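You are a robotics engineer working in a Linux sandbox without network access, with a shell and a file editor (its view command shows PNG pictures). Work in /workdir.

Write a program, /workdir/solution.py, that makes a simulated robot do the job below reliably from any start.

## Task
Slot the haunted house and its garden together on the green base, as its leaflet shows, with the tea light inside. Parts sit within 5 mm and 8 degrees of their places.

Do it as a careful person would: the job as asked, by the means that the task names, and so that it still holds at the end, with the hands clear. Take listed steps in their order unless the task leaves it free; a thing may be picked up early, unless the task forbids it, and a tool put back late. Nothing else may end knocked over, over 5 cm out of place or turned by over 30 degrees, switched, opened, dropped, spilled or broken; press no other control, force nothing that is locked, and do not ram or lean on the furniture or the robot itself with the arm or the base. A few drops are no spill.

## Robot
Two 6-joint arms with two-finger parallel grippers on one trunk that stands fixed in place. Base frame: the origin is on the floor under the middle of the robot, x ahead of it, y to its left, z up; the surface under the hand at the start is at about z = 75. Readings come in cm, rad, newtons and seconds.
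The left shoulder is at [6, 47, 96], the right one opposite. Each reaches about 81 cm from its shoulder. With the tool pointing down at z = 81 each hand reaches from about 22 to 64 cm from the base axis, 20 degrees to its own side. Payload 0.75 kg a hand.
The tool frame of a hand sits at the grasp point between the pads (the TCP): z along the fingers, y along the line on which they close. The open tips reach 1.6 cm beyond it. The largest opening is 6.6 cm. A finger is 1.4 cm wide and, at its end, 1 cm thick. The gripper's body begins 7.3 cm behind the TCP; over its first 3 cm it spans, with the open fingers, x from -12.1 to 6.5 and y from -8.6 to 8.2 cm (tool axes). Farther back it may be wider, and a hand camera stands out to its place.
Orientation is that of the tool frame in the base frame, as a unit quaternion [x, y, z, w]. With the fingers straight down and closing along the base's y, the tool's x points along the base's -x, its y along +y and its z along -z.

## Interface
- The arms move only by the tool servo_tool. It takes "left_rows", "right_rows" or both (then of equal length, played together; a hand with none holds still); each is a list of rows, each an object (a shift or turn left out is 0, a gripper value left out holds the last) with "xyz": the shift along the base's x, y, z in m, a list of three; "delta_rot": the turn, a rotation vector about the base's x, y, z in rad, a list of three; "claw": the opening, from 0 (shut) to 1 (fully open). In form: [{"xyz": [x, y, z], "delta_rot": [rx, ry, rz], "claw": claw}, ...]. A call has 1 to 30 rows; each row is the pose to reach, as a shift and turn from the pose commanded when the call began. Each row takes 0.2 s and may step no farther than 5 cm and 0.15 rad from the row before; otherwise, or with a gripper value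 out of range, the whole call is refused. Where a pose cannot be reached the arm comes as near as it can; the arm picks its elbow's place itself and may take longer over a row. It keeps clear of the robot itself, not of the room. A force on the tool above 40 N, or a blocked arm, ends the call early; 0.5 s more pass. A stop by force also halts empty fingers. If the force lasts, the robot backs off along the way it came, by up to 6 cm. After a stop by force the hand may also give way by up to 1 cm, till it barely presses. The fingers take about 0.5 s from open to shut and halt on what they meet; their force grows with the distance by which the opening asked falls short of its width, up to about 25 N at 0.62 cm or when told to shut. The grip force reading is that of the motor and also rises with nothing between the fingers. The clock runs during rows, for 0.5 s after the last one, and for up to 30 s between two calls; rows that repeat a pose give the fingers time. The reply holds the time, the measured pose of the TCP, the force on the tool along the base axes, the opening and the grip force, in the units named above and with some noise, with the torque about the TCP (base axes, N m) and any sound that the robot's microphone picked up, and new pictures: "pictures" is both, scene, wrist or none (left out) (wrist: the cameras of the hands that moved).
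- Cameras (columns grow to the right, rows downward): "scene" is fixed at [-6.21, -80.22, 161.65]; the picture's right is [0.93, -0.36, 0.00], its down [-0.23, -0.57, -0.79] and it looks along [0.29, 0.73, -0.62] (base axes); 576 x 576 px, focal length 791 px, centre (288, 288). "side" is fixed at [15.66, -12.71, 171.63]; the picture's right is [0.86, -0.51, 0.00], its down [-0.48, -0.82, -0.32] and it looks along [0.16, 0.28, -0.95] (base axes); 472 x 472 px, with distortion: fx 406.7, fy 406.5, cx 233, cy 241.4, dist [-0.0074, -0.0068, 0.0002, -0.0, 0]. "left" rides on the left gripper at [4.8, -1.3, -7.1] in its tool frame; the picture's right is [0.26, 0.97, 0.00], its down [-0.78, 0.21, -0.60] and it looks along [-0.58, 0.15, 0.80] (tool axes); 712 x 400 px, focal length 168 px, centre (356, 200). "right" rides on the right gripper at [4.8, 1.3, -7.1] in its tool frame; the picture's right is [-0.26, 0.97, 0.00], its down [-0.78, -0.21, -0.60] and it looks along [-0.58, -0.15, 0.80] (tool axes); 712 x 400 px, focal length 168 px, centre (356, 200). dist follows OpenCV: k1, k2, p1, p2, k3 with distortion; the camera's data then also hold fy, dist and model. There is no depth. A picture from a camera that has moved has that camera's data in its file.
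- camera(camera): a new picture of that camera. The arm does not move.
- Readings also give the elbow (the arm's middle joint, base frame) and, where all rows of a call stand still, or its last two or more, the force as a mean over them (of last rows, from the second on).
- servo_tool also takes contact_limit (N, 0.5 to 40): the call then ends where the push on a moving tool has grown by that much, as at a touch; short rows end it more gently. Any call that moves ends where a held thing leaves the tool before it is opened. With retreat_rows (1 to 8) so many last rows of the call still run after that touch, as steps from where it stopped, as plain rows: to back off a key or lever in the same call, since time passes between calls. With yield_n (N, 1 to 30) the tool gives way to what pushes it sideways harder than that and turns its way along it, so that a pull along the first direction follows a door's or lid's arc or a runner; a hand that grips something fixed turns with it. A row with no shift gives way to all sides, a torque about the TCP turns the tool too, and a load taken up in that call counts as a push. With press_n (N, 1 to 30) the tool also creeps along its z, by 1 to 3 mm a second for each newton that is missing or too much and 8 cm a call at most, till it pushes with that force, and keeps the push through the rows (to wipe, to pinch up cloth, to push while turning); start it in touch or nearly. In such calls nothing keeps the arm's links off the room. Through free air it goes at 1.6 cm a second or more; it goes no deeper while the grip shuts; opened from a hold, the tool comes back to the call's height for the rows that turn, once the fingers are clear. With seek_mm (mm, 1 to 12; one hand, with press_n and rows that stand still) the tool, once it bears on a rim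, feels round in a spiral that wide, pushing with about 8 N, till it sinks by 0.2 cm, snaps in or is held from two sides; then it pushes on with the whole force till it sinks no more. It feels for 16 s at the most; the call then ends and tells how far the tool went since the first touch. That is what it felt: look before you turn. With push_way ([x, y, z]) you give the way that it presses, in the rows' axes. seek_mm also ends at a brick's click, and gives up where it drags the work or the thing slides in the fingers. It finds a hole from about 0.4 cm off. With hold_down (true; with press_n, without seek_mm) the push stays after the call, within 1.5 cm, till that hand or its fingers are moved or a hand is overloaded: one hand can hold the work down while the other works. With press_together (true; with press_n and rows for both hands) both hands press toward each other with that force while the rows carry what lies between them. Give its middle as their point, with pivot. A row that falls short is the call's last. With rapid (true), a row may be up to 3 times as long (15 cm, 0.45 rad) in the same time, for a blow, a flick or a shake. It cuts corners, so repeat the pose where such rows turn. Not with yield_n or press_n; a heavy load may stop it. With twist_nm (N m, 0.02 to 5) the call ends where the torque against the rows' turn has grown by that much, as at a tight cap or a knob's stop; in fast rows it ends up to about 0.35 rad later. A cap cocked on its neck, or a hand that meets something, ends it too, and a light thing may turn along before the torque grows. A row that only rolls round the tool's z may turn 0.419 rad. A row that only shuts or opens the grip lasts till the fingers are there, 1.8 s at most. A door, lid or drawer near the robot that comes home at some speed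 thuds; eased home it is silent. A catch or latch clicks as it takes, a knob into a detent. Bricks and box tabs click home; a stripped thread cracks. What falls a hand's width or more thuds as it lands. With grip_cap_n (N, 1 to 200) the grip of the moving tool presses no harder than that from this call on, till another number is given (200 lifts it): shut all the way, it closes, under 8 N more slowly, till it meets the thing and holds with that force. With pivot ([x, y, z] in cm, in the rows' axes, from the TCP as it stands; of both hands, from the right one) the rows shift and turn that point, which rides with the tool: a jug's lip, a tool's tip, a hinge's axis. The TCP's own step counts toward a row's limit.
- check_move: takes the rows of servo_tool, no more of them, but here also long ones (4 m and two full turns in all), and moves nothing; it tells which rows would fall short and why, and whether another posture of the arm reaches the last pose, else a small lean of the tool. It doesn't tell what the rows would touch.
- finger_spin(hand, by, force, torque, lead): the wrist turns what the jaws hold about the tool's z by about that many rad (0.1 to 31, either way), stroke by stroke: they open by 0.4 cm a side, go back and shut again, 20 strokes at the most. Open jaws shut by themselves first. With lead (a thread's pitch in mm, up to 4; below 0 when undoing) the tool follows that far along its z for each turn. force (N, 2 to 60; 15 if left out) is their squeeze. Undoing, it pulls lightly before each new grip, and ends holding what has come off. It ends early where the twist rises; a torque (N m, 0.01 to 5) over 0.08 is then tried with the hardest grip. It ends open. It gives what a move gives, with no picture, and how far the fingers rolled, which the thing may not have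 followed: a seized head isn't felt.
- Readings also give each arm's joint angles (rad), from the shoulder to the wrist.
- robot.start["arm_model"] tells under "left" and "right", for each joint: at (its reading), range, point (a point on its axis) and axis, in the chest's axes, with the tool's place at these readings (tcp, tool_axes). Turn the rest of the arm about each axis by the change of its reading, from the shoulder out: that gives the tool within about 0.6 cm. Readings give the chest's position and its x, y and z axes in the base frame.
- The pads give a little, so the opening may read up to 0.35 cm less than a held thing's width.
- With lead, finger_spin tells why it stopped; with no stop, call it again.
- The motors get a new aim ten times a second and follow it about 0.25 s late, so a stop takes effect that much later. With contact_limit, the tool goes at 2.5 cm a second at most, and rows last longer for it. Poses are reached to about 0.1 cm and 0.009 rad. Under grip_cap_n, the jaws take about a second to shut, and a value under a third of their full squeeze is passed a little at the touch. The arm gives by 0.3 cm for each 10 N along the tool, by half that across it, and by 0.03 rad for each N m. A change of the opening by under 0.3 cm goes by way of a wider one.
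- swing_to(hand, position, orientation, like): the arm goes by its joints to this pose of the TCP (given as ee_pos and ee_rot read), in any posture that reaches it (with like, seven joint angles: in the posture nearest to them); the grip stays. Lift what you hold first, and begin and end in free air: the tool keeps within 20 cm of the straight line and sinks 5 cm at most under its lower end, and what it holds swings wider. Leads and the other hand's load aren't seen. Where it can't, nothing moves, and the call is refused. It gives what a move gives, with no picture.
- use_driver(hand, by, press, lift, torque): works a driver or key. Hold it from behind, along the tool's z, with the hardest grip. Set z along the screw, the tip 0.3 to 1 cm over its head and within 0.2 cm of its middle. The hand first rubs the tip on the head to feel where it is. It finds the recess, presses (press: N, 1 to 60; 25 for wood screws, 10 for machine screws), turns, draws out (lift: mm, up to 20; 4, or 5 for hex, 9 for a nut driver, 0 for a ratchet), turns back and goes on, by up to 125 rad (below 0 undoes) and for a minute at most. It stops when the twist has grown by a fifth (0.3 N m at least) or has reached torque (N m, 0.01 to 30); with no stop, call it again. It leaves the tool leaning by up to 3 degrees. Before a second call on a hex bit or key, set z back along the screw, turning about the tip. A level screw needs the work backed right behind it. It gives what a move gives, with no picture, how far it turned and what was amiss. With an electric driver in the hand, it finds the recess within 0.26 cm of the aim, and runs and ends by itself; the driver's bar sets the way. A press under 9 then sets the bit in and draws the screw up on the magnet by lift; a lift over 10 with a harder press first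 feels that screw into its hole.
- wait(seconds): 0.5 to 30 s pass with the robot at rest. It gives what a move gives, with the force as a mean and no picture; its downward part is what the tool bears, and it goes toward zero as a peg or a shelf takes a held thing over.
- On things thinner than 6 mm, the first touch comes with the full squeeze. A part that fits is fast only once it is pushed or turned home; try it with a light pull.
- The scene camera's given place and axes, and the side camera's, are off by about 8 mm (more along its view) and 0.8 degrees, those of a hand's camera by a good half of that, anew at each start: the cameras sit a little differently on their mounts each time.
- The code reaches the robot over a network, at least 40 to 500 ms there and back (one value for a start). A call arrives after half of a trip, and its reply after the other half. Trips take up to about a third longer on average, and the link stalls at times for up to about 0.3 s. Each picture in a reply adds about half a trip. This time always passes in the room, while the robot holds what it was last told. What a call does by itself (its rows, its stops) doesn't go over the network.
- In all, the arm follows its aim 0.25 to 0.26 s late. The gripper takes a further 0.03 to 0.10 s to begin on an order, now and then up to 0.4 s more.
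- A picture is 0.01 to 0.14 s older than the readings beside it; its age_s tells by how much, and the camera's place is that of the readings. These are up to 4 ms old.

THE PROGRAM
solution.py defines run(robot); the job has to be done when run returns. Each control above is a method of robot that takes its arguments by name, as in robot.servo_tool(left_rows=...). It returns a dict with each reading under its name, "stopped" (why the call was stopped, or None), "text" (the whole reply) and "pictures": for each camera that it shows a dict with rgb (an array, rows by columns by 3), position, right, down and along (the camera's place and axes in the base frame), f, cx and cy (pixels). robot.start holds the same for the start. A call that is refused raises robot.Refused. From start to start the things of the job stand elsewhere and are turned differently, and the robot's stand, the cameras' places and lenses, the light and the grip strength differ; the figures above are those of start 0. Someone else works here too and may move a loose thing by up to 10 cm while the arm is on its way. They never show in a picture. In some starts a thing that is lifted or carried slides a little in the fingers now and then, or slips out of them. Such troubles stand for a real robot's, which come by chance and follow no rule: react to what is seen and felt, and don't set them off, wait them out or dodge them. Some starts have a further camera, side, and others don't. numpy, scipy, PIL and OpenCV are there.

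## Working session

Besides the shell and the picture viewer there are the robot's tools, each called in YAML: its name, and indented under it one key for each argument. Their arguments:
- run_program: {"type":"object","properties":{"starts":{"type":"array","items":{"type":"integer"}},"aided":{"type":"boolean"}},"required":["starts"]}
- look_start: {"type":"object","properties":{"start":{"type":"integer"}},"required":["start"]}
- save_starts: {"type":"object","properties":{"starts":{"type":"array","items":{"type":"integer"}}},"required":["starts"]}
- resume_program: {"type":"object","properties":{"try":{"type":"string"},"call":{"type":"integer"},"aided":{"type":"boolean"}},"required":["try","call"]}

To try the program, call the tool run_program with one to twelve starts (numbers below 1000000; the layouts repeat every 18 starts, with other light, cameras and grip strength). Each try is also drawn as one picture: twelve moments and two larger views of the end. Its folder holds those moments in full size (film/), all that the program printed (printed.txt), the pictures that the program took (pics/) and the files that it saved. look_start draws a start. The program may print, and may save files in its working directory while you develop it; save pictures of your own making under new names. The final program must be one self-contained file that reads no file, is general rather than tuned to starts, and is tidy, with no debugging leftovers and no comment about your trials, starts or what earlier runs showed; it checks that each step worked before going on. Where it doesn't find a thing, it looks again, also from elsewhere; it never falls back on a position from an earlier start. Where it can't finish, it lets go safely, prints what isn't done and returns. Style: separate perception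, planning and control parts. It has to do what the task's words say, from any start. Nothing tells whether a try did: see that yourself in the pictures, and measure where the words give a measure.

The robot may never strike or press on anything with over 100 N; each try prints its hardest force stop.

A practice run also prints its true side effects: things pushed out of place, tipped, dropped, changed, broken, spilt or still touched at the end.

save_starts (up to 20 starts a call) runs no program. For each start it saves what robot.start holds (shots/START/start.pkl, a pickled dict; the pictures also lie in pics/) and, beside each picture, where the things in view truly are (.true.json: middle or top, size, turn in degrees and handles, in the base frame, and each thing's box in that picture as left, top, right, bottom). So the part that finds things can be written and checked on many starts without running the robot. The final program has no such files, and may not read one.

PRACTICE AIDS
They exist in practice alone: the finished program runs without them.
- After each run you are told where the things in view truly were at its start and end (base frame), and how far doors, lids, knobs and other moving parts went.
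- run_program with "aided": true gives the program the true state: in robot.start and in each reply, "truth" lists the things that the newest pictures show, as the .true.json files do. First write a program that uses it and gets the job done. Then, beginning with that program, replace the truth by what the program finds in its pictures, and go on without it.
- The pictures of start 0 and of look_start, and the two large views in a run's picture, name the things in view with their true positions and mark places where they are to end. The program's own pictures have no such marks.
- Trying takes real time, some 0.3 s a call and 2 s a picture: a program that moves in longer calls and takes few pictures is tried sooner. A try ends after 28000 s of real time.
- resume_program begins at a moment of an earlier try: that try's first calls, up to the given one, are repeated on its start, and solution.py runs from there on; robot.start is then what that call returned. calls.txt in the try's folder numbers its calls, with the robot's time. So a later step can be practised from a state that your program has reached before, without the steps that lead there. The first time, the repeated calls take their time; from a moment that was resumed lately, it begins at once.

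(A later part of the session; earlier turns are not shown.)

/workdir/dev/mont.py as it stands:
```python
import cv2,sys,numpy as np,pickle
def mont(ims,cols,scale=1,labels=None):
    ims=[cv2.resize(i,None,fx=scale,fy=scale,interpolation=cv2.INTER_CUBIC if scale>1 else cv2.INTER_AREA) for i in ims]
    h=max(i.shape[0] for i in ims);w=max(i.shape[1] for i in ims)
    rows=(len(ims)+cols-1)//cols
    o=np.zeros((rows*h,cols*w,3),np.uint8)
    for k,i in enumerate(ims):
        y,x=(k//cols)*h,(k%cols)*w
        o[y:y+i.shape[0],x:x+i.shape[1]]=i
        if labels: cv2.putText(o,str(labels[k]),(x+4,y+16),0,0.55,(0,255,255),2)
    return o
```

```bash
cd /workdir; cat dev/src/m5*.py; cat dev/build.py dev/devblock.py dev/hooks.py
```

```text
# ==================================================================================================
# The job
# ==================================================================================================

LEAFLET_BY_RACK = pose(15.8, 23.8, -BOARD)
LOOSE = ("roof", "tea light", "first pumpkin", "second pumpkin")
ATTEMPTS = 7


class Setback(Exception):
    """A step did not work out, and the part has to be looked at afresh."""


def deviation(name, first, second):
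    """The distance in cm and the angle in degrees between two poses of a part, apart from its symmetry."""
    shape = SHAPES[name]
    distance = np.linalg.norm(apply(first, shape.centre) - apply(second, shape.centre))
    if shape.round:
        return distance, angle_between(first[:3, 2], second[:3, 2])
    return distance, min(np.degrees(np.linalg.norm(to_twist(inverse(first @ spin) @ second)[3:]))
                         for spin in spins(name))


class Job:
    """Puts the kit together, part by part, and checks each move in the pictures of both hands."""

    def __init__(self, robot):
        self.world = World(robot.start)
        self.arms = Arms(robot, self.world)
        self.views = []

    # ---- Looking -----------------------------------------------------------------------------

    def look(self, *sides, focus=None):
        """Takes pictures and updates the world from them. Returns whether the part in focus was seen."""
        world, seen = self.world, False
        self.views = self.arms.pictures(sides)
        for view in self.views:
            for name in [view.side, *world.things(), other(view.side)]:
                if name != focus and world.parent.get(name) not in SIDES:
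                    sighting = track(world, view, name)
                    if name == "base" and sighting.amount > 80 and sighting.share < 0.55:
                        self.recover_base(view)
        for view in self.views if focus else ():
            seen |= bool(track(world, view, focus))
        return seen

    def recover_base(self, view):
        trial = self.world.copy()
        trial.loosen("base", ON_TABLE)
        if track(trial, view, "base").share > 0.6:
            self.world.adopt(trial)

    def look_at_load(self, name, *sides):
        """Measures how a part sits in the fingers, where it may have slid. Returns whether it was seen."""
        world = self.world
        pinch = pose(*apply(inverse(world.local[name]), TIP))
        pinch[:3, :3] = world.local[name][:3, :3].T
        across = 2.0 if SHAPES[name].round else 0.3
        world.loosen(name, spread((0.2, 0.01, 0.2), (across, 3, across)), pinch)
        if self.look(*sides, focus=name):
            return True
        trial = world.copy()
        trial.loosen(name, spread((0.6, 0.03, 0.6), (2 * across, 12, 2 * across)), pinch)
        if any([track(trial, view, name) for view in self.views]):
            world.adopt(trial)
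            return True
        return False

    def overhead(self, side, x, y, height=104.0):
        """Takes a hand high above a spot, or as near to it as the arm reaches."""
        chain, spot = self.world.chains[side], np.array([x, y, height])
        while (joints := reachable(chain, moved(HAND_DOWN, spot))) is None:
            spot += 0.08 * (chain.forward(parking(chain))[:3, 3] - spot)
        self.go(side, joints, MAX_GAP)

    def survey(self):
        """Finds the boards, the leaflet and the loose parts, and calibrates the arms on the way."""
        world, views = self.world, []
        for spots in (((31, 26), (31, -16)), ((44, 24), (46, -14)), ((38, 12), (36, -28)), ((30, 40), (36, -4))):
            for side, spot in reversed(list(zip(SIDES, spots))):
                self.overhead(side, *spot)
            self.look(*SIDES)
            views += self.views
            for name in BOARDS:
                if name not in world.local:
                    find(world, views[-4:], name)
            if all(name in world.local for name in BOARDS) and len(views) > 2:
                break
        else:
            raise Setback("the base and the racks were not all found")
        world.put("leaflet", None, world.frame("garden rack") @ LEAFLET_BY_RACK, spread((0.7, 0.7, 0.05), (0.1, 1, 1)))
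        for view in views:
            track(world, view, "leaflet")
        for name in LOOSE:
            find(world, views[-4:], name)

    def inspect(self, name, spot):
        """Looks at a spot from two sides and searches it for a part."""
        world, views = self.world, []
        for side in sorted(SIDES * 2, key=lambda side: np.linalg.norm(world.chains[side].shoulder - spot))[:2]:
            taken = [world.frame(eye(view.side), view)[:3, 3] for view in views]
            chain, now = world.chains[side], world.true_joints(side)
            options = list(viewpoints(world, side, spot, Obstacles(world, side, with_other_arm=False), (50, 68), (19, 26)))

            def cost(joints):
                camera = apply(chain.forward(joints), CAMERA_MOUNT[side][:3, 3])
                apart = min([np.linalg.norm(camera - place) for place in taken] + [14])
                return np.abs(joints - now).max() - apart / 3 + np.linalg.norm(camera - spot) / 7

            if options:
                self.go(side, min(options, key=cost), MAX_GAP)
                self.look(side)
                views += self.views
        return bool(views) and find(world, views, name, spot)

    def search(self, name, last=None):
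        """Looks for a part where it last was, and then all over the bench."""
        world = self.world
        world.forget(name)
        spots = [apply(world.frame(board), (x, y, 0)) for x in (-9, 12)
                 for board, y in (("garden rack", -8), ("garden rack", 10), ("base", 5), ("wall rack", 0))]
        if last is not None:
            spots = [np.r_[last[:2], ground(world, last)], *sorted(spots, key=lambda spot: np.linalg.norm(spot - last))]
        if not any(self.inspect(name, spot) for spot in spots):
            raise Setback("it was not found")

    # ---- Moving ------------------------------------------------------------------------------

    def go(self, side, joints, gap=None):
        """Takes an arm through free air to these joints; the other arm makes way if it has to."""
        world = self.world
        traveller, detours = Traveller(world, side, gap), [parking(world.chains[side])]
        unhindered = Traveller(world, side, gap, with_other_arm=False).clearance(joints)
        stations = traveller.route(joints, detours) if traveller.clearance(joints) >= min(unhindered, FREE) else None
        if stations is None:
            self.park(other(side))
            stations = Traveller(world, side, gap).route(joints, detours)
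        if stations is None or not self.arms.travel(side, stations, gap):
            raise Setback("the arm did not get through")

    def park(self, side):
        stations = Traveller(self.world, side).route(parking(self.world.chains[side]))
        if stations is None or not self.arms.travel(side, stations):
            raise Setback("the arm could not make way")

    def make_room(self, side, tool):
        """Sends the other arm off if it is near a pose that this one is about to take."""
        joints = self.world.chains[side].solve(tool)
        if Obstacles(self.world.supposing(side, joints), other(side)).clearance(
                self.world.true_joints(other(side)), self.world.gaps[other(side)]) < FREE - 0.5:
            self.park(other(side))

    def withdraw(self, side, least=0.0):
        """Lifts a hand straight up into free air."""
        world = self.world
        start = world.frame(side)
        joints = Traveller(world, side, with_other_arm=False).free_above(start, least)
        if joints is not None:
            top = world.chains[side].forward(joints)
            if top[2, 3] - start[2, 3] > 0.2:
                self.arms.line(side, top)

    def check_load(self, name, side):
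        if self.world.gaps[side] < max(SHAPES[name].width - 0.7, 0.07):
            raise Setback("it is not in the fingers")

    # ---- Taking and putting ------------------------------------------------------------------

    def take(self, name, transfer):
        """Brings the fingers round a part, shuts them and lifts it clear."""
        world, arms, side = self.world, self.arms, transfer.side
        grip = inverse(world.frame(name)) @ transfer.source @ transfer.grip
        centre = apply(world.frame(name), SHAPES[name].centre)
        planned = world.frame(name) @ grip

        def tool():
            if SHAPES[name].round:
                return moved(planned, apply(world.frame(name), SHAPES[name].centre) - centre)
            return world.frame(name) @ grip

        def confirm():
            if world.parent[name] is None:
                lay(world, name, world.frame(name), 0.2, 2)
            if not self.look(side, focus=name):
                raise Setback("it is not where it was")

        self.make_room(side, planned)
        self.go(side, Traveller(world, side, opening(name), False).free_above(planned, 2), opening(name))
        confirm()
        top = apply(world.frame(name), SHAPES[name].corners)[:, 2].max() - apply(tool(), TIP)[2]
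        arms.settle(side, moved(tool(), (top + 0.6) * UP), within=0.3)
        arms.line(side, tool(), 0.6)
        confirm()
        if not arms.settle(side, tool(), within=0.08) and np.linalg.norm(arms.miss(side, tool(), TIP)[0]) > 0.3:
            raise Setback("the fingers did not get round it")
        arms.grip(side, 0)
        self.check_load(name, side)
        self.enter_grip(name, side)
        arms.line(side, moved(world.frame(side), 1.6 * UP), 0.4)
        self.withdraw(side)
        self.check_load(name, side)

    def enter_grip(self, name, side):
        """Notes that the fingers hold a part, which they have drawn into their middle."""
        world = self.world
        world.attach(name, side)
        local = world.local[name]
        pinch = pose(*apply(inverse(local), TIP))
        middle = SHAPES[name].centre if SHAPES[name].round else pinch[:3, 3] * [0, 1, 1]
        world.local[name] = moved(local, [0, -apply(local, middle)[1], 0])
        pinch[:3, :3] = local[:3, :3].T
        world.loosen(name, spread((0.1, 0.04, 0.1), (1.5, 3, 1.5)), pinch)

    def watch(self, name, side, tools):
        """Brings the other hand's camera to where it sees a held part at the first of these tool poses."""
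        world, helper = self.world, other(side)
        twins = [world.supposing(side, world.chains[side].solve(tool)) for tool in tools]
        obstacles = Obstacles(world, helper)
        for twin in twins:
            obstacles.add_arm(twin, side)
        for joints in best_viewpoints(twins[0], helper, name, obstacles)[:4]:
            stations = Traveller(world, helper, MAX_GAP).route(joints, [parking(world.chains[helper])])
            if stations is not None:
                self.arms.travel(helper, stations, MAX_GAP)
                return
        self.park(helper)

    def put(self, name, side, place):
        """Carries the held part to a place, lines it up, lowers it in and lets it go."""
        world, arms = self.world, self.arms

        def tool(height):
            return moved(place.frame(world), height * UP) @ inverse(world.local[name])

        self.make_room(side, tool(0))
        self.go(side, Traveller(world, side, with_other_arm=False).free_above(tool(place.entry), 2))
        self.check_load(name, side)
        self.watch(name, side, [tool(place.entry + 0.5), tool(0)])
        for _ in range(4):
            self.line_up(name, side, place, tool)
            if self.lower(name, side, place, tool):
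                break
            arms.line(side, moved(world.frame(side), (place.entry + 0.8 - self.height(name, place)) * UP), 0.5)
        else:
            raise Setback("it does not go in")
        self.release(name, side, place)

    def height(self, name, place):
        return self.world.frame(name)[2, 3] - place.frame(self.world)[2, 3]

    def line_up(self, name, side, place, tool):
        """Brings the part to just above its entry, by turns of looking and correcting."""
        world, arms = self.world, self.arms
        for attempt in range(6):
            self.check_load(name, side)
            self.look_at_load(name, other(side), side)
            foot = apply(world.local[name], [0, 0, SHAPES[name].foot[1]])
            shift, turn = arms.miss(side, tool(place.entry + 0.35), foot)
            if attempt and np.linalg.norm(shift[:2]) < 0.1 and abs(shift[2]) < 0.25 and turn < 1.5:
                return
            if np.linalg.norm(shift[:2]) > 0.5 or turn > 4:
                arms.settle(side, tool(max(self.height(name, place), place.entry + 1.0)), foot, 0.3)
            arms.line(side, tool(place.entry + 0.35), 0.7)
            arms.settle(side, tool(place.entry + 0.35), foot, 0.06, 3)

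    def lower(self, name, side, place, tool):
        """Lowers the part in short steps till it goes no further. Returns whether it then sits home."""
        world, arms, stalls = self.world, self.arms, 0
        while stalls < 2 and (height := self.height(name, place)) > -0.6:
            arms.line(side, tool(height - np.clip(height + 0.2, 0.5, 1.2)), 0.3, contact_limit=12)
            self.check_load(name, side)
            stalls = stalls + 1 if height - self.height(name, place) < 0.12 else 0
            stalls += bool(stalls and self.height(name, place) < 0.15)
        world.loosen("base", spread((0.05, 0.05, 0.005), (0.01, 0.01, 0.2)))
        self.look_at_load(name, other(side), side)
        distance, angle = deviation(name, world.frame(name), place.frame(world))
        return self.height(name, place) < 0.25 and distance < 0.8 and angle < 8

    def release(self, name, side, place):
        world, arms = self.world, self.arms
        self.ease_off(side)
        arms.grip(side, opening(name, releasing=True))
        world.attach(name, place.parent)
        world.loosen(name, spread(0.1, 6 if SHAPES[name].round else 1.5))
        self.withdraw(side, 1.0)
        if not self.look(other(side), side, focus=name):
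            raise Setback("it did not stay where it was put")

    def ease_off(self, side):
        self.arms.line(side, moved(self.world.frame(side), 0.15 * UP))

    # ---- The steps ---------------------------------------------------------------------------

    def in_place(self, name):
        if name not in self.world.local or self.world.parent[name] in SIDES:
            return False
        distance, angle = deviation(name, self.world.within(name, "base"), STEPS[name])
        return distance < 0.4 and angle < 6.5

    def advance(self, name):
        """Moves a part one leg on: to its place, or to where it can be gripped anew."""
        world = self.world
        if name not in world.local:
            self.search(name)
        if world.parent[name] not in SIDES:
            if SHAPES[name].kind == "pumpkin":
                spot = apply(world.frame(name), SHAPES[name].centre)
                self.search(name, spot)
            transfer = plan_transfer(world, name)
            if transfer is None:
                raise Setback("no grip was found for it")
            self.take(name, transfer)
            self.look_at_load(name, transfer.side)
        transfer = plan_transfer(world, name)
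        if transfer is None:
            raise Setback("no way was found to put it down")
        self.put(name, transfer.side, transfer.place)

    def recover(self, name):
        """After a setback: frees the hands and finds out where the part is."""
        world = self.world
        if name not in world.local:
            return
        holder, last = world.parent[name], apply(world.frame(name), SHAPES[name].centre)
        if holder in SIDES:
            try:
                self.check_load(name, holder)
                self.withdraw(holder)
                return
            except Setback:
                world.forget(name)
        for side in SIDES:
            self.withdraw(side)
        self.search(name, last)

    def fit(self, name):
        for _ in range(ATTEMPTS):
            if self.in_place(name):
                return True
            try:
                self.advance(name)
            except Setback as setback:
                print(f"{name}: {setback}")
                self.recover(name)
        return self.in_place(name)

    def run(self):
        self.survey()
        for name in STEPS:
            self.fit(name)
        for side in SIDES:
            self.park(side)


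def run(robot):
    Job(robot).run()
"""build.py [dev] [only=a,b] [state=path]"""
import glob,sys,json
src=''.join(open(f).read() for f in sorted(glob.glob('/workdir/dev/src/m*.py')))
cfg=dict(a.split('=') for a in sys.argv[1:] if '=' in a)
if 'only' in cfg: cfg['only']=cfg['only'].split(',')
if 'dev' in sys.argv:
    src+=open('/workdir/dev/devblock.py').read().replace("json.load(open('/workdir/dev/cfg.json'))",repr(cfg)).replace("exec(open('/workdir/dev/hooks.py').read())",open('/workdir/dev/hooks.py').read())
compile(src,'solution.py','exec');open('/workdir/solution.py','w').write(src);print(len(src.split('\n')),'lines',cfg)


# ---- development hooks ----
import os, pickle, time, json, traceback
np.set_printoptions(precision=2, suppress=True, linewidth=200)
_CFG = json.load(open('/workdir/dev/cfg.json'))
_S = dict(n=0, t=0, log=[], looks=[], truth=None, cpu=0)
def say(*a): print(f"[{_S['n']} {_S['t']:.0f}s]", *a, flush=True)
class _Robot:
    def __init__(s, robot): s.r = robot; s.start = robot.start; s.Refused = robot.Refused
    def __getattr__(s, name):
        def call(**k):
            rep = getattr(s.r, name)(**k); _S['n'] += 1; _S['t'] = rep.get('time_s', _S['t'])
            if rep.get('truth'): _S['truth'] = rep['truth']
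            _S['log'].append(dict(n=_S['n'], name=name, args=k, **{a: b for a, b in rep.items() if a != 'pictures'}))
            if rep.get('stopped'): say('   STOP', str(rep['stopped'])[:110])
            t = rep.get('text', '')
            for line in t.split('\n'):
                if 'sound' in line.lower() or 'short' in line.lower() or 'heard' in line.lower(): say('   TEXT', line[:200])
            return rep
        return call
def _snap(w):
    return {k: copy.copy(v) for k, v in w.__dict__.items() if k != 'chains'}
_track0 = track
def track(world, view, name):
    r = _track0(world, view, name)
    view.__dict__.setdefault('seen', {})[name] = (round(float(r.amount)), round(float(r.share), 2))
    return r
_pictures0 = Arms.pictures
def _pictures(self, sides):
    views = _pictures0(self, sides)
    _S['looks'].append(dict(n=_S['n'], before=_snap(self.world), views=[(v.side, cv2.imencode('.png', self.reply['pictures'][v.side]['rgb'])[1]) for v in views], truth=self.reply.get('truth')))
    return views
Arms.pictures = _pictures
def _rel(T): return f"{T[:3,3]} {np.degrees(to_twist(T)[3:])}"
_look0 = Job.look
def _look(self, *sides, focus=None):
    r = _look0(self, *sides, focus=focus); w = self.world; L = _S['looks'][-1]
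    L.update(after=_snap(w), focus=focus, seen=[v.seen for v in self.views])
    with open('looks.pkl', 'ab') as f: pickle.dump(L, f)
    _S['looks'].clear()
    msg = ' | '.join(f"{v.side[0]}: base {v.seen.get('base')}" + (f" F {v.seen.get(focus)}" if focus else '') for v in self.views)
    if focus and focus in w.local:
        msg += f"  {focus} in base {_rel(w.within(focus, 'base'))}"
        if w.parent[focus] in SIDES: msg += f" tip {apply(inverse(w.local[focus]), TIP)}"
    say('   look', msg)
    return r
Job.look = _look
def _wrap(cls, name, show=lambda *a, **k: '', after=None):
    f = getattr(cls, name, None)
    if f is None: return
    def g(self, *a, **k):
        if show: say(name, show(self, *a, **k))
        r = f(self, *a, **k)
        if after: say(' ', name, '->', after(self, r, *a, **k))
        return r
    setattr(cls, name, g)
exec(open('/workdir/dev/hooks.py').read())
def run(robot):
    R = _Robot(robot); job = Job(R); steps = list(STEPS); t0 = time.process_time()
    fit0 = job.fit
    def fit(name, *a, **k):
        if _CFG.get('only') and name not in _CFG['only']: return False
        pickle.dump(dict(world=_snap(job.world), command=job.arms.command, play=job.arms.play, extra={k: v for k, v in job.__dict__.items() if k not in ('world', 'arms', 'views', 'fit', 'survey')}), open(f"state_{_S['n']}.pkl", 'wb'))
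        say('=====', name); return fit0(name, *a, **k)
    job.fit = fit
    if _CFG.get('state'):
        st = pickle.load(open(_CFG['state'], 'rb')); job.world.__dict__.update(st['world']); job.world.read(robot.start)
        job.arms.command, job.arms.play = st['command'], st['play']; job.__dict__.update(st['extra']); job.survey = lambda: None
        _S['n'] = int(_CFG['state'].split('_')[-1][:-4])
    try: job.run()
    except Exception: traceback.print_exc(file=__import__('sys').stdout)
    finally:
        pickle.dump(_S['log'], open('log.pkl', 'wb')); say('cpu', time.process_time() - t0)
        pickle.dump(_snap(job.world), open('end.pkl', 'wb'))
_wrap(Job, 'take', lambda s, n, t: f"{n} {t.side} lean {angle_between((t.source @ t.grip)[:3,2], -UP):.0f} pinch {apply(t.grip, TIP)} at {t.source[:3,3]} tilt {angle_between(t.source[:3,2], UP):.0f}")
_wrap(Job, 'put', lambda s, n, side, p: f"{n} {side} {p.parent} {p.final} {p.local[:3,3]}")
_wrap(Job, 'lower', lambda s, n, *a: n, lambda s, r, *a: r)
_wrap(Job, 'release', lambda s, n, *a: n)
_wrap(Job, 'search', lambda s, *a: a, lambda s, r, n, *a: _rel(s.world.frame(n)))
_wrap(Job, 'survey', lambda s: '', lambda s, r: '\n'.join(f"{n} {_rel(s.world.frame(n))}" for n in s.world.things() if n not in RACKED) + f"\n{ {k: np.degrees(v) for k, v in s.world.offset.items()} }")
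_wrap(Job, 'park', lambda s, a: a)
_wrap(Arms, 'grip', None, lambda s, r, side, gap: f"{gap:.2f} gap {s.world.gaps[side]} force {s.reply[side + '_gripper_force']}")
_wrap(Arms, 'settle', None, lambda s, r, side, tool, point=TIP, *a, **k: f"{r} {s.miss(side, tool, point)[0]} {s.miss(side, tool, point)[1]:.1f}")
_line0 = Arms.line
def _line(s, side, tool, pace=1.0, **k):
    a = s.world.frame(side); r = _line0(s, side, tool, pace, **k)
    if k: say(f"    line {r} asked {tool[:3,3] - a[:3,3]} got {s.world.frame(side)[:3,3] - a[:3,3]} force {s.reply[side + '_wrist_force']} gap {s.world.gaps[side]}")
    return r
Arms.line = _line
```

```bash
cd /workdir; cat dev/fake.py dev/p2.py dev/lk.py dev/truth.py; ls runs shots
```

```text
"""kinematic stand-in: no pictures; the world is its own truth"""
import sys;sys.path.insert(0,'dev')
import eng
from eng import *
from truth import truth
model=pickle.load(open('runs/006_start6/log.pkl','rb'))[0]['arm_model']
class Fake:
    class Refused(Exception): pass
    def __init__(s,k):
        s.start=pickle.load(open(f'shots/{k}/start.pkl','rb'));s.start['arm_model']=model
        s.ch={a:Chain(model[a],np.array([0,0,96.])) for a in SIDES}
        s.q={a:np.array(s.start[a+'_joint angles'])[Chain.JOINTS] for a in SIDES};s.c={a:s.q[a].copy() for a in SIDES}
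        s.gap={a:6.6 for a in SIDES};s.calls=0;s.rows=0;s.pics=0;s.job=None;s.minclear=9;s.floor=None
    def servo_tool(s,pictures=None,contact_limit=None,**rows):
        s.calls+=1;w=s.job.world
        for key,rs in rows.items():
            a=key[:-5];T0=s.ch[a].forward(s.c[a]);last=T0;assert 1<=len(rs)<=30;s.rows+=len(rs)
            for r in rs:
                T=moved(T0,100*np.array(r['xyz']));T[:3,:3]=Rotation.from_rotvec(r.get('delta_rot',[0,0,0])).as_matrix()@T0[:3,:3]
                st=to_twist(inverse(last)@T);assert np.linalg.norm(st[:3])<5 and np.linalg.norm(st[3:])<.15,st;last=T
                c=s.ch[a].solve(T);assert c is not None
                if np.abs(c-s.c[a]).max()>.5: print('   JUMP',a,c,s.c[a])
                s.c[a]=c;q=np.clip(s.q[a],c-DEAD_BAND,c+DEAD_BAND)
                n=w.held(a)
                if n and s.floor is not None and (s.ch[a].forward(q)@w.local[n])[2,3]<s.floor-.05: pass
                else: s.q[a]=q
                if 'claw' in r: s.gap[a]=r['claw']*6.6 if r['claw']>0 else s.width
            if pictures: s.pics+=1
        rep={'stopped':None,'pictures':{a:None for a in SIDES}}
        for a in SIDES: rep[a+'_joint angles']=np.insert(s.q[a],2,0);rep[a+'_finger_gap']=s.gap[a]
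        return rep
def layout(k):
    T=truth(k);g=lambda n:[t for t in T if n in t['name']];L={}
    l=g('lawn')[0];L['base']=pose(*l['centre'][:2],76.5,yaw=l['yaw']+90)
    L['wall rack']=pose(g('rear')[0]['centre'][0]-10.5,g('rear')[0]['centre'][1],76.5);L['garden rack']=G=pose(g('moon')[0]['centre'][0]-8.8,g('moon')[0]['centre'][1],76.5)
    L['roof']=pose(l['centre'][0]+16,l['centre'][1]+4,75+EAVES,yaw=90+l['yaw']+90)
    L['tea light']=pose(G[0,3]+8,G[1,3]+15,75)
    for n,p in zip(('first pumpkin','second pumpkin'),sorted(g('pump'),key=lambda p:np.hypot(p['centre'][0]-6,p['centre'][1]-47))):
        tip=0 if p['tilt']<10 else 48 if p['tilt']<80 else 110
        L[n]=moved(resting(SHAPES[n],tip,p['yaw']),[*p['centre'][:2],75])
    return L
def main(k):
    R=Fake(k);J=Job(R);R.job=J;L=layout(k);w=J.world
    eng.track=lambda *a:Sighting(50,1)
    def find(world,views,name,around=None,radius=13):
        lay(world,name,L[name]);return True
    eng.find=find
    put0=Job.put;take0=Job.take
    def put(name,side,place):
        R.floor=place.frame(w)[2,3];print(f'   put {name} {side}',place.parent,place.final,'' if place.final else place.local[:3,3])
        try: put0(J,name,side,place)
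        finally: R.floor=None
        L[name]=w.frame(name)
    def take(name,tr):
        R.width=SHAPES[name].width;T=tr.source@tr.grip
        print(f'   take {name} {tr.side} lean {angle_between(T[:3,2],-UP):.0f} stretch {stretch(w.chains[tr.side],T):.2f}',w.chains[tr.side].solve(T),'pinch',apply(tr.grip,TIP))
        take0(J,name,tr)
    J.put=put;J.take=take
    t=time.time();J.survey()
    for n in STEPS:
        t1=time.time();c=R.calls,R.rows,R.pics
        ok=J.fit(n);print(k,n,ok,'cpu %.1f'%(time.time()-t1),'calls',R.calls-c[0],'rows',R.rows-c[1],'pics',R.pics-c[2],flush=True)
    print('TOTAL',k,time.time()-t,R.calls,R.rows,R.pics)
if __name__=='__main__':
    for k in sys.argv[1:]: main(int(k))
import sys;sys.path.insert(0,'dev')
from fake import *
def staged(k,upto):
    R=Fake(k);w=World(R.start);L=layout(k)
    for n,T in L.items(): lay(w,n,T)
    w.put('leaflet',None,w.frame('garden rack')@LEAFLET_BY_RACK,ON_TABLE)
    for n in STEPS:
        if n==upto: break
        w.put(n,'base',STEPS[n],IN_SLOT)
    return w
def ends(w,n):
    o=[]
    for T,tk in((w.frame(n),True),(w.frame('base')@STEPS[n],False)):
        H=Handling(w,n,T,tk)
        for s in SIDES: o.append(min(H.best(s,g)[0]+c for g,c in grips(n)))
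    return np.array(o)
if __name__=='__main__':
  for k in map(int,sys.argv[1:]):
    print('layout',k)
    for n in list(STEPS)[6:]:
      w=staged(k,n)
      for leg in range(4):
        t=time.time();tr=plan_transfer(w,n);t=time.time()-t
        if tr is None: print('  ',n,'NONE',ends(w,n));break
        A=tr.source@tr.grip;B=tr.place.frame(w)@tr.grip;ch=w.chains[tr.side]
        cl=[Obstacles(w,tr.side,n,False).clearance(ch.solve(T),opening(n,r)) for T,r in((A,False),(B,True))]
        lean=[angle_between(T[:3,2],-UP) for T in(A,B)]
        if (leg or not tr.place.final or max(lean)>37 or min(cl)<.45 or max(stretch(ch,A),stretch(ch,B))>.972):
            print('  ',leg,n,tr.side,'final' if tr.place.final else f'RELAY {tr.place.parent} {tr.place.local[:3,3]}','lean',np.array(lean),'stretch %.3f %.3f'%(stretch(ch,A),stretch(ch,B)),'clear',np.array(cl),apply(tr.grip,TIP),'%.1fs'%t,flush=True)
        if tr.place.final: break
        w.put(n,tr.place.parent,tr.place.local,IN_SLOT)
import sys;sys.path.insert(0,'dev')
import eng
from eng import *
model=pickle.load(open('/workdir/runs/006_start6/log.pkl','rb'))[0]['arm_model']
CH={a:Chain(model[a],np.array([0,0,96.])) for a in SIDES}
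def rundir(r): return glob.glob(f'/workdir/runs/{int(r):03d}_*')[0]
def looks(r,want=None):
    with open(rundir(r)+'/looks.pkl','rb') as f:
        while True:
            try: L=pickle.load(f)
            except EOFError: return
            if want is None or L['n'] in want: yield L
def world_of(snap):
    w=World.__new__(World);w.__dict__.update({k:copy.copy(v) for k,v in snap.items()});w.chains=CH;return w
def views_of(L,w):
    g=dict(w.gain);out=[]
    for s,png in L['views']:
        v=View(w,s);v.rgb=cv2.imdecode(png,1).astype(np.float32)*g.get(s,np.float32(1));v.blur=blur_of(v.rgb);out.append(v)
    return out
def rel(T): return f"{T[:3,3]} {np.degrees(to_twist(T)[3:])}"
def crop_at(w,v,name,hw=110,hh=75):
    c=v.project(apply(inverse(w.frame(eye(v.side),v))@w.frame(name,v),SHAPES[name].centre))
    x=int(np.clip(c[0],hw,712-hw));y=int(np.clip(c[1],hh,400-hh));return (x-hw,y-hh,x+hw,y+hh)
if __name__=='__main__':
    # lk.py run n,n,n cols mode(full|crop|raw|both) [scale]
    ims=[];lab=[];mode=sys.argv[4];sc=int(sys.argv[5]) if len(sys.argv)>5 else (1 if mode=='full' else 3)
    want=sys.argv[2].split(',')
    for L in looks(sys.argv[1],[int(x.rstrip('lr')) for x in want]):
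        w=world_of(L['after'])
        for v in views_of(L,w):
            if not (str(L['n']) in want or f"{L['n']}{v.side[0]}" in want): continue
            f=L['focus'] if L['focus'] in w.local else 'base'
            c=None if mode=='full' else crop_at(w,v,f,330//sc,225//sc)
            if mode in('raw','both'): ims.append(overlay(w,v,[],sc,c));lab.append(f"{L['n']}{v.side[0]}")
            if mode!='raw': ims.append(overlay(w,v,w.things()+[v.side],sc,c));lab.append(f"{L['n']}{v.side[0]}")
    cv2.imwrite('/workdir/dev/a.png',mont(ims,int(sys.argv[3]),1,lab))
import json,glob,numpy as np
def truth(k):
    T={}
    for f in glob.glob(f'/workdir/shots/{k}/pics/*.true.json'):
        for t in json.load(open(f))['things']: T[(t['name'],tuple(t['centre']))]=t
    return list(T.values())
if __name__=='__main__':
    for k in range(18):
        T=truth(k);g=lambda n:[t for t in T if n in t['name']]
        print(k,[(t['centre'][:2],t['yaw']) for t in g('lawn')],[t['centre'][:2] for t in g('rear')],[t['centre'][:2] for t in g('moon')],[(t['centre'],t['yaw'],t['tilt']) for t in g('pumpkin')])
    print(set(t['name'] for k in range(18) for t in truth(k)))
runs:
002_start17
003_start6
004_start13
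005_start13
006_start6
007_start6
008_start6
009_start6
010_start6

shots:
0
1
10
11
12
13
14
15
16
17
2
3
4
5
6
7
8
9
```

View /workdir/start0/pics/000_scene.png

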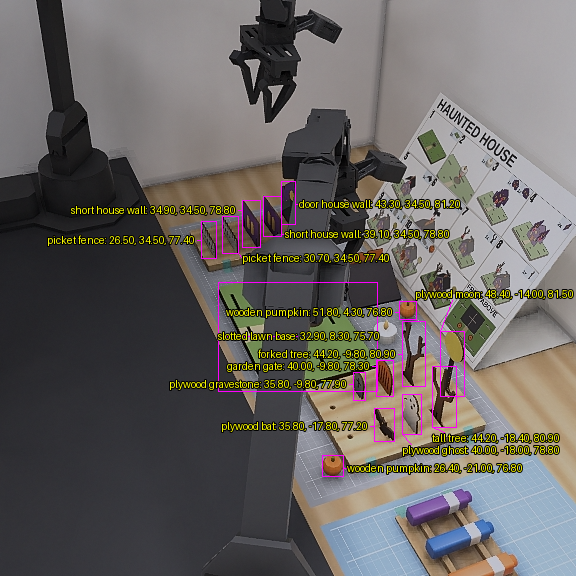

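```bash
cd /workdir; ls runs/010_start6 | head -30; cut -c1-220 runs/010_start6/printed.txt | sed -n 1,130p; head -20 runs/010_start6/calls.txt; cat dev/eng.py
```

```text
calls.txt
end.pkl
film
film.png
log.pkl
looks.pkl
pics
printed.txt
solution.py
state_121.pkl
state_153.pkl
state_223.pkl
state_48.pkl
state_6.pkl
state_82.pkl
[0 0s] survey 
[3 5s]    look l: base None | r: base None
[6 17s]    look l: base (141, 0.84) | r: base (0, 0.0)
[6 17s]   survey -> base [28.41 16.06 76.48] [ 0.04  0.   -0.2 ]
wall rack [32.09 39.   76.5 ] [-0.   -0.01  0.  ]
garden rack [34.59 -9.56 76.51] [ 0.    0.01 -0.23]
leaflet [51.14 14.9  74.83] [-0.06  0.48  0.39]
roof [43.88 19.82 79.95] [ -0.02  -0.02 -90.82]
tea light [44.14  6.05 74.99] [-0.   -0.01 -3.11]
first pumpkin [ 34.23 -21.11  75.95] [-0.41 -1.   -0.33]
{'left': array([ 0.24, -0.19, -0.08,  1.27, -0.72, -4.74]), 'right': array([-0.45, -0.21,  0.09, -0.18,  1.5 ,  3.42])}
[6 17s] ===== tea light
[6 17s] take tea light left lean 0 pinch [0.  0.  1.1] at [44.14  6.05 74.99] tilt 0
[8 37s]    look l: base (186, 0.82) F (62, 0.78)  tea light in base [15.6  -9.77 -1.53] [-0.06  0.03 -3.33]
[9 39s]   settle -> True [-0.18 -0.02 -0.25] 0.5
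[11 42s]    look l: base (149, 0.74) F (88, 0.78)  tea light in base [15.73 -9.85 -1.68] [-0.02  0.11 -2.76]
[15 45s]   settle -> False [ 0.02 -0.2   0.04] 0.6
[16 46s]   grip -> 0.00 gap 3.51 force 24.7
[19 50s]    look l: base (194, 0.82) F (80, 0.74)  tea light in base [16.03 -9.64  2.39] [-1.99 -1.23 -2.23] tip [-0.17  0.23  1.  ]
[19 50s] put tea light left base True [ 3.  -0.  -0.4]
[22 60s]    look r: base (147, 0.43) F (18, 0.83) | l: base (380, 0.84) F (91, 0.74)  tea light in base [ 2.94 -0.34  3.77] [-0.87 -0.87 12.08] tip [-0.14  0.2   0.92]
[26 65s]   settle -> False [-0.23 -0.05 -0.01] 0.6
[27 65s]    look r: base (97, 0.38) F (21, 0.7) | l: base (392, 0.82) F (98, 0.56)  tea light in base [3.25 0.03 0.42] [ 0.07 -0.15 13.08] tip [-0.13  0.19  0.9 ]
[31 70s]   settle -> False [-0.09  0.07 -0.07] 0.6
[32 70s]    look r: base (98, 0.39) F (23, 0.71) | l: base (407, 0.83) F (99, 0.57)  tea light in base [3.1  0.05 0.4 ] [-0.21 -0.36 12.99] tip [-0.14  0.18  0.9 ]
[36 74s]   settle -> False [ 0.07 -0.1  -0.02] 0.4
[37 75s]    look r: base (97, 0.37) F (20, 0.6) | l: base (403, 0.84) F (86, 0.59)  tea light in base [2.91 0.08 0.34] [-0.09 -0.05 13.78] tip [-0.15  0.18  0.9 ]
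[39 78s]   settle -> True [-0.03 -0.01  0.04] 0.3
[40 78s]    look r: base (102, 0.4) F (21, 0.65) | l: base (363, 0.82) F (89, 0.56)  tea light in base [3.06 0.   0.3 ] [ 0.3   0.01 14.85] tip [-0.14  0.18  0.9 ]
[40 78s] lower tea light
[41 81s]     line True asked [-0.06  0.01 -0.9 ] got [-0.02 -0.19 -0.53] force [0.0, 0.8, 7.9] gap 3.49
[42 82s]     line True asked [-0.05  0.2  -0.5 ] got [-0.04  0.14 -0.31] force [-0.4, -0.3, 8.0] gap 3.49
[43 83s]    STOP stopped in row 2 (left hand): the force on the tool changed by as much as was asked; the commanded pose now li
[43 83s]     line False asked [-0.01  0.06 -0.5 ] got [ 0.05 -0.1   0.03] force [-2.1, 1.4, 4.2] gap 3.49
[44 84s]    look r: base (92, 0.43) F (10, 0.82) | l: base (394, 0.83) F (67, 0.67)  tea light in base [ 2.99 -0.01 -0.5 ] [-0.51 -0.82 14.86] tip [-0.16  0.19  0.94]
[44 84s]   lower -> True
[44 84s] release tea light
[46 87s]   grip -> 4.90 gap 4.88 force 0.2
[48 90s]    look r: base (99, 0.45) F (23, 0.88) | l: base (365, 0.8) F (52, 0.84)  tea light in base [ 3.06  0.01 -0.59] [-0.25 -1.38 14.1 ]
[48 90s] ===== door wall
[48 90s] take door wall left lean 0 pinch [0.  0.  8.2] at [38.3  39.31 76.49] tilt 0
[50 94s]    look l: base (0, 0.0) F (150, 0.72)  door wall in base [ 9.93 23.11 -0.04] [0.   0.01 0.13]
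[51 96s]   settle -> True [-0.01  0.22 -0.09] 0.3
[53 98s]    look l: base (0, 0.0) F (229, 0.71)  door wall in base [ 9.94 23.13 -0.05] [-0.07  0.03  0.11]
[57 102s]   settle -> False [0.22 0.01 0.1 ] 0.6
[58 103s]   grip -> 0.00 gap 0.21 force 24.6
[61 107s]    look l: base (0, 0.0) F (169, 0.73)  door wall in base [10.05 23.1   3.76] [-0.16 -0.2   0.59] tip [-0.01  0.01  8.15]
[61 107s] put door wall left base True [-0.2  0.  -0. ]
[64 113s]    look r: base (85, 0.43) F (210, 0.69) | l: base (231, 0.71) F (168, 0.69)  door wall in base [-0.34 -0.07  3.72] [-0.2  -0.61 -0.92] tip [-0.01  0.01  8.21]
[68 118s]   settle -> False [-0.2   0.3  -0.25] 0.7
[69 119s]    look r: base (79, 0.4) F (189, 0.72) | l: base (249, 0.73) F (175, 0.67)  door wall in base [-0.05 -0.33  1.62] [-0.54 -0.45  0.39] tip [-0.01  0.01  8.19]
[73 124s]   settle -> False [0.11 0.04 0.02] 0.2
[74 124s]    look r: base (85, 0.47) F (192, 0.7) | l: base (257, 0.74) F (160, 0.71)  door wall in base [-0.28 -0.05  1.35] [0.09 0.04 0.15] tip [-0.01  0.01  8.18]
[74 124s] lower door wall
[75 127s]     line True asked [ 0.07  0.06 -1.2 ] got [ 0.09  0.09 -0.89] force [-0.1, -0.5, 2.1] gap 0.21
[76 128s]     line True asked [-0.02 -0.02 -0.66] got [ 0.02  0.03 -0.56] force [0.7, 1.2, 11.0] gap 0.19
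[77 129s]     line True asked [-0.04 -0.05 -0.5 ] got [ 0.03 -0.05  0.08] force [-0.3, 3.8, 17.3] gap 0.19
[78 130s]    look r: base (61, 0.4) F (181, 0.71) | l: base (258, 0.75) F (159, 0.72)  door wall in base [-0.15 -0.05 -0.03] [-0.16  0.14  0.  ] tip [-0.    0.01  8.17]
[78 130s]   lower -> True
[78 130s] release door wall
[80 132s]   grip -> 1.40 gap 1.4 force 0.1
[82 135s]    look r: base (59, 0.34) F (187, 0.71) | l: base (247, 0.69) F (166, 0.63)  door wall in base [-0.18 -0.13 -0.02] [-0.83  0.1   0.01]
[82 135s] ===== rear wall
[82 135s] take rear wall left lean 0 pinch [0.  0.  8.2] at [42.63 39.31 76.46] tilt 0
[84 139s]    look l: base (0, 0.0) F (137, 0.72)  rear wall in base [14.2  23.15 -0.06] [ 0.05 -0.03  0.06]
[86 141s]   settle -> True [-0.07  0.    0.06] 0.5
[88 144s]    look l: base (0, 0.0) F (188, 0.74)  rear wall in base [14.2  23.17 -0.06] [ 0.06 -0.07  0.14]
[92 147s]   settle -> True [-0.01 -0.02 -0.07] 0.4
[93 148s]   grip -> 0.00 gap 0.2 force 24.7
[96 152s]    look l: base (0, 0.0) F (147, 0.73)  rear wall in base [13.97 23.17  4.36] [ 0.27 -0.09  0.14] tip [-0.01 -0.02  8.16]
[96 152s] put rear wall left base True [6.2 0.  0. ]
[99 158s]    look r: base (170, 0.66) F (132, 0.79) | l: base (187, 0.72) F (159, 0.73)  rear wall in base [ 6.31 -0.13  4.88] [-0.54 -0.54  0.12] tip [-0.02 -0.04  8.25]
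[103 163s]   settle -> False [ 0.03 -0.11 -0.02] 0.3
[104 164s]    look r: base (145, 0.64) F (110, 0.68) | l: base (181, 0.77) F (154, 0.72)  rear wall in base [6.2  0.19 1.37] [ 0.62 -0.3   0.27] tip [-0.02 -0.02  8.2 ]
[108 168s]   settle -> False [-0.09 -0.03 -0.01] 0.2
[109 168s]    look r: base (150, 0.63) F (120, 0.71) | l: base (160, 0.77) F (160, 0.74)  rear wall in base [ 6.29 -0.06  1.47] [-0.29 -0.   -0.21] tip [-0.02 -0.01  8.21]
[112 172s]   settle -> True [-0.02  0.01 -0.02] 0.5
[113 172s]    look r: base (157, 0.63) F (116, 0.69) | l: base (178, 0.77) F (164, 0.73)  rear wall in base [6.24 0.08 1.33] [-0.13  0.14  0.49] tip [-0.02  0.    8.21]
[113 172s] lower rear wall
[114 175s]     line True asked [-0.07 -0.1  -1.2 ] got [-0.09 -0.08 -1.09] force [1.3, -0.8, 2.5] gap 0.14
[115 176s]     line True asked [ 0.02 -0.02 -0.5 ] got [ 0.04  0.01 -0.27] force [-0.1, -0.7, 10.7] gap 0.14
[116 177s]     line True asked [-0.02 -0.02 -0.5 ] got [0.07 0.01 0.  ] force [-0.5, 1.1, 17.8] gap 0.14
[117 178s]    look r: base (156, 0.63) F (95, 0.69) | l: base (151, 0.76) F (146, 0.7)  rear wall in base [6.25 0.09 0.03] [ 0.32  0.36 -0.08] tip [-0.02 -0.01  8.17]
[117 178s]   lower -> True
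[117 178s] release rear wall
[119 181s]   grip -> 1.40 gap 1.41 force 0.0
[121 183s]    look r: base (145, 0.63) F (108, 0.68) | l: base (150, 0.69) F (134, 0.71)  rear wall in base [6.27 0.   0.05] [ 0.5  -0.25  0.04]
[121 183s] ===== first side wall
[121 183s] take first side wall left lean 0 pinch [0.  0.  4.7] at [34.21 39.28 75.46] tilt 0
[123 187s]    look l: base (42, 0.77) F (105, 0.69)  first side wall in base [ 5.75 23.17 -1.07] [ 0.03 -0.3  -0.1 ]
[124 189s]   settle -> True [0.23 0.12 0.  ] 0.3
[126 192s]    look l: base (41, 0.77) F (165, 0.73)  first side wall in base [ 5.76 23.16 -1.06] [ 0.02 -0.28 -0.14]
[129 194s]   settle -> True [ 0.01 -0.06  0.  ] 0.3
[130 196s]   grip -> 0.00 gap 0.22 force 25.0
[133 199s]    look l: base (0, 0.0) F (123, 0.67)  first side wall in base [ 5.85 23.27  2.54] [ 0.14 -0.36  0.53] tip [-0.    0.05  4.61]
[133 199s] put first side wall left base True [ 3. -4.  0.]
[133 199s] park right
[137 215s]    look r: base (214, 0.48) F (139, 0.73) | l: base (221, 0.69) F (117, 0.69)  first side wall in base [ 2.68 -4.11  9.96] [  1.04   1.03 -89.95] tip [-0.    0.05  4.61]
[139 218s]   settle -> True [-0.04  0.01  0.08] 0.2
[140 219s]    look r: base (220, 0.5) F (98, 0.74) | l: base (244, 0.69) F (114, 0.68)  first side wall in base [ 2.95 -3.95  7.07] [  0.02   0.08 -89.67] tip [0.   0.05 4.58]
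[140 219s] lower first side wall
[141 222s]     line True asked [ 0.03 -0.04 -1.2 ] got [-0.2  -0.08 -1.  ] force [0.8, -0.9, 1.5] gap 0.21
[142 223s]     line True asked [ 0.23  0.04 -1.2 ] got [ 0.56  0.16 -1.17] force [0.2, -2.2, 2.3] gap 0.21
[143 225s]     line True asked [-0.33 -0.12 -1.2 ] got [-0.53 -0.08 -1.11] force [0.7, -1.2, 2.4] gap 0.21
[144 227s]     line True asked [ 0.2  -0.04 -1.2 ] got [ 0.11  0.05 -1.26] force [-0.6, -0.8, 1.8] gap 0.21
[145 228s]     line True asked [ 0.09 -0.09 -1.2 ] got [ 0.06 -0.04 -1.21] force [0.7, -0.2, 1.4] gap 0.21
[146 230s]     line True asked [ 0.03 -0.04 -1.2 ] got [ 0.04 -0.08 -0.84] force [0.4, 0.6, 7.0] gap 0.2
[147 231s]     line True asked [-0.02  0.04 -0.67] got [ 0.06 -0.03  0.  ] force [-1.1, 2.3, 17.3] gap 0.2
[148 232s]     line True asked [-0.08  0.07 -0.67] got [ 0.05 -0.01  0.  ] force [-2.6, 3.8, 21.8] gap 0.2
[149 234s]    look r: base (195, 0.49) F (48, 0.71) | l: base (249, 0.75) F (108, 0.4)  first side wall in base [ 3.19 -4.08  0.18] [  0.04  -0.86 -89.98] tip [0.   0.02 4.87]
[149 234s]   lower -> True
[149 234s] release first side wall
[151 237s]   grip -> 1.40 gap 1.42 force 0.1
[153 240s]    look r: base (216, 0.48) F (80, 0.67) | l: base (256, 0.69) F (120, 0.4)  first side wall in base [ 3.07 -3.98 -0.14] [ -1.91  -1.26 -89.8 ]
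[153 240s] ===== second side wall
[153 240s] take second side wall left lean 0 pinch [0.  0.  4.7] at [30.   39.3  75.49] tilt 0
[155 246s]    look l: base (55, 0.61) F (95, 0.69)  second side wall in base [ 1.46 23.13 -1.04] [ 0.09 -0.14 -0.08]
[157 249s]   settle -> True [ 0.11 -0.01  0.13] 0.4
[159 251s]    look l: base (52, 0.57) F (169, 0.74)  second side wall in base [ 1.46 23.12 -1.04] [ 0.07 -0.14 -0.07]
[163 254s]   settle -> False [-0.1  -0.    0.01] 0.4
[164 256s]   grip -> 0.00 gap 0.2 force 25.1
[167 260s]    look l: base (0, 0.0) F (121, 0.72)  second side wall in base [ 1.71 23.28  2.68] [ 0.28 -0.58  0.62] tip [-0.   -0.    4.64]
[167 260s] put second side wall left base True [3. 4. 0.]
[170 266s]    look r: base (226, 0.52) F (124, 0.74) | l: base (282, 0.73) F (111, 0.71)  second side wall in base [3.39 3.71 9.38] [-1.36 -2.13 90.55] tip [-0.01 -0.02  5.13]
[171 268s]   settle -> True [-0.12 -0.06  0.01] 0.3
[175 271s]   settle -> False [ 0.06  0.12 -0.19] 0.4
[176 272s]    look r: base (208, 0.49) F (109, 0.72) | l: base (299, 0.74) F (113, 0.73)  second side wall in base [2.9  3.9  7.44] [-0.19  0.33 89.79] tip [ 0.   -0.01  5.09]
[180 277s]   settle -> False [ 0.2  -0.07  0.34] 0.4
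[181 278s]    look r: base (193, 0.48) F (102, 0.73) | l: base (300, 0.73) F (115, 0.74)  second side wall in base [2.8  4.07 6.78] [ 0.03  0.25 89.8 ] tip [-0.   -0.02  5.11]
[185 282s]   settle -> False [ 0.04  0.08 -0.11] 0.2
1 2.1 s servo_tool
2 4.0 s servo_tool
3 4.8 s servo_tool
4 14.5 s servo_tool
5 16.4 s servo_tool
6 17.2 s servo_tool
7 36.4 s servo_tool
8 37.2 s servo_tool
9 38.7 s servo_tool
10 40.7 s servo_tool
11 41.5 s servo_tool
12 42.6 s servo_tool
13 43.5 s servo_tool
14 44.4 s servo_tool
15 45.2 s servo_tool
16 46.4 s servo_tool
17 47.8 s servo_tool
18 49.2 s servo_tool
19 50.0 s servo_tool
20 52.8 s servo_tool
"""import helper: builds the modules into one namespace"""
import glob,os,sys,pickle,time,json
_d=os.path.dirname(os.path.abspath(__file__))
for _f in sorted(glob.glob(_d+'/src/m*.py')): exec(compile(open(_f).read(),_f,'exec'))
sys.path.insert(0,_d)
from mont import mont
np.set_printoptions(precision=2,suppress=True,linewidth=200)
def overlay(world,view,names,scale=2,crop=None,wire=True):
    im=cv2.resize(np.ascontiguousarray(np.clip(view.rgb[...,::-1],0,255)).astype(np.uint8),None,fx=scale,fy=scale,interpolation=cv2.INTER_CUBIC)
    for n in names:
        if n not in world.local and n not in SIDES: continue
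        e=visible_edges(world,view,n)
        if not len(e.pixel): continue
        pl,ft=edge_candidates(view,e,3);m=(ft*np.exp(-.5*(pl/.55)**2)).sum(1);m=m/(m+CLUTTER)
        for p,k in zip(e.pixel,m):
            c=(0,255,0) if k>.6 else (0,255,255) if k>.3 else (0,0,255)
            x,y=((p+.5)*scale-.5);cv2.circle(im,(int(round(x*4)),int(round(y*4))),4 if scale>2 else 2,c,-1,shift=2)
    if crop: im=im[crop[1]*scale:crop[3]*scale,crop[0]*scale:crop[2]*scale]
    return np.ascontiguousarray(im)
def synth(world,view):
    px=np.stack(np.meshgrid(np.arange(712),np.arange(400)),-1).reshape(-1,2).astype(float)
    i,m,r,_=render(view,world.frame(eye(view.side),view),world.scene(view),px,1)
    return np.clip(shaded(m,r),0,255).reshape(400,712,3)[...,::-1].astype(np.uint8)
def world6(log):
    w=World({s:Chain(log[0]['arm_model'][s],np.array([0,0,96.])) for s in SIDES});w.read(log[0])
    w.offset={'left': np.array([-0.0068, -0.0053, 0.0074, 0.0222, -0.01, -0.0952]), 'right': np.array([-0.007, 0.0088, -0.0125, -0.0005, 0.0246, 0.0586])}
    for s,m in (('left',((-.56,.04,.01),(.3,-.35,.02))),('right',((-.27,.21,.34),(.31,-.49,0)))):
        T=CAMERA_MOUNT[s].copy();T[:3,3]+=m[0];T[:3,:3]=Rotation.from_rotvec(np.radians(m[1])).as_matrix()@T[:3,:3]
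        w.put(eye(s),s,T,spread(.1,.2));w.cov[w.index[s],w.index[s]]=np.eye(6)*.004**2
    w.put('base',None,pose(28.4,16.5,76.5),spread((.05,.05,.02),(.05,.05,.3)))
    w.put('wall rack',None,pose(32,39.5,76.5),spread((.05,.05,.02),(.05,.05,.1)))
    w.put('garden rack',None,pose(34.6,-9,76.5),spread((.05,.05,.02),(.05,.05,.1)))
    for n,(r,T) in RACKED.items(): w.put(n,r,T,IN_SLOT)
    w.put('roof',None,pose(43.8,20.3,75+EAVES),ON_TABLE)
    w.put('tea light',None,pose(44,6.7,75),ON_TABLE)
    w.put('first pumpkin',None,pose(34.2,-20.6,75+PEG),spread(.2,3))
    w.put('leaflet',None,pose(50,14,75),spread((1,1,.05),(.1,1,2)))
    return w
```

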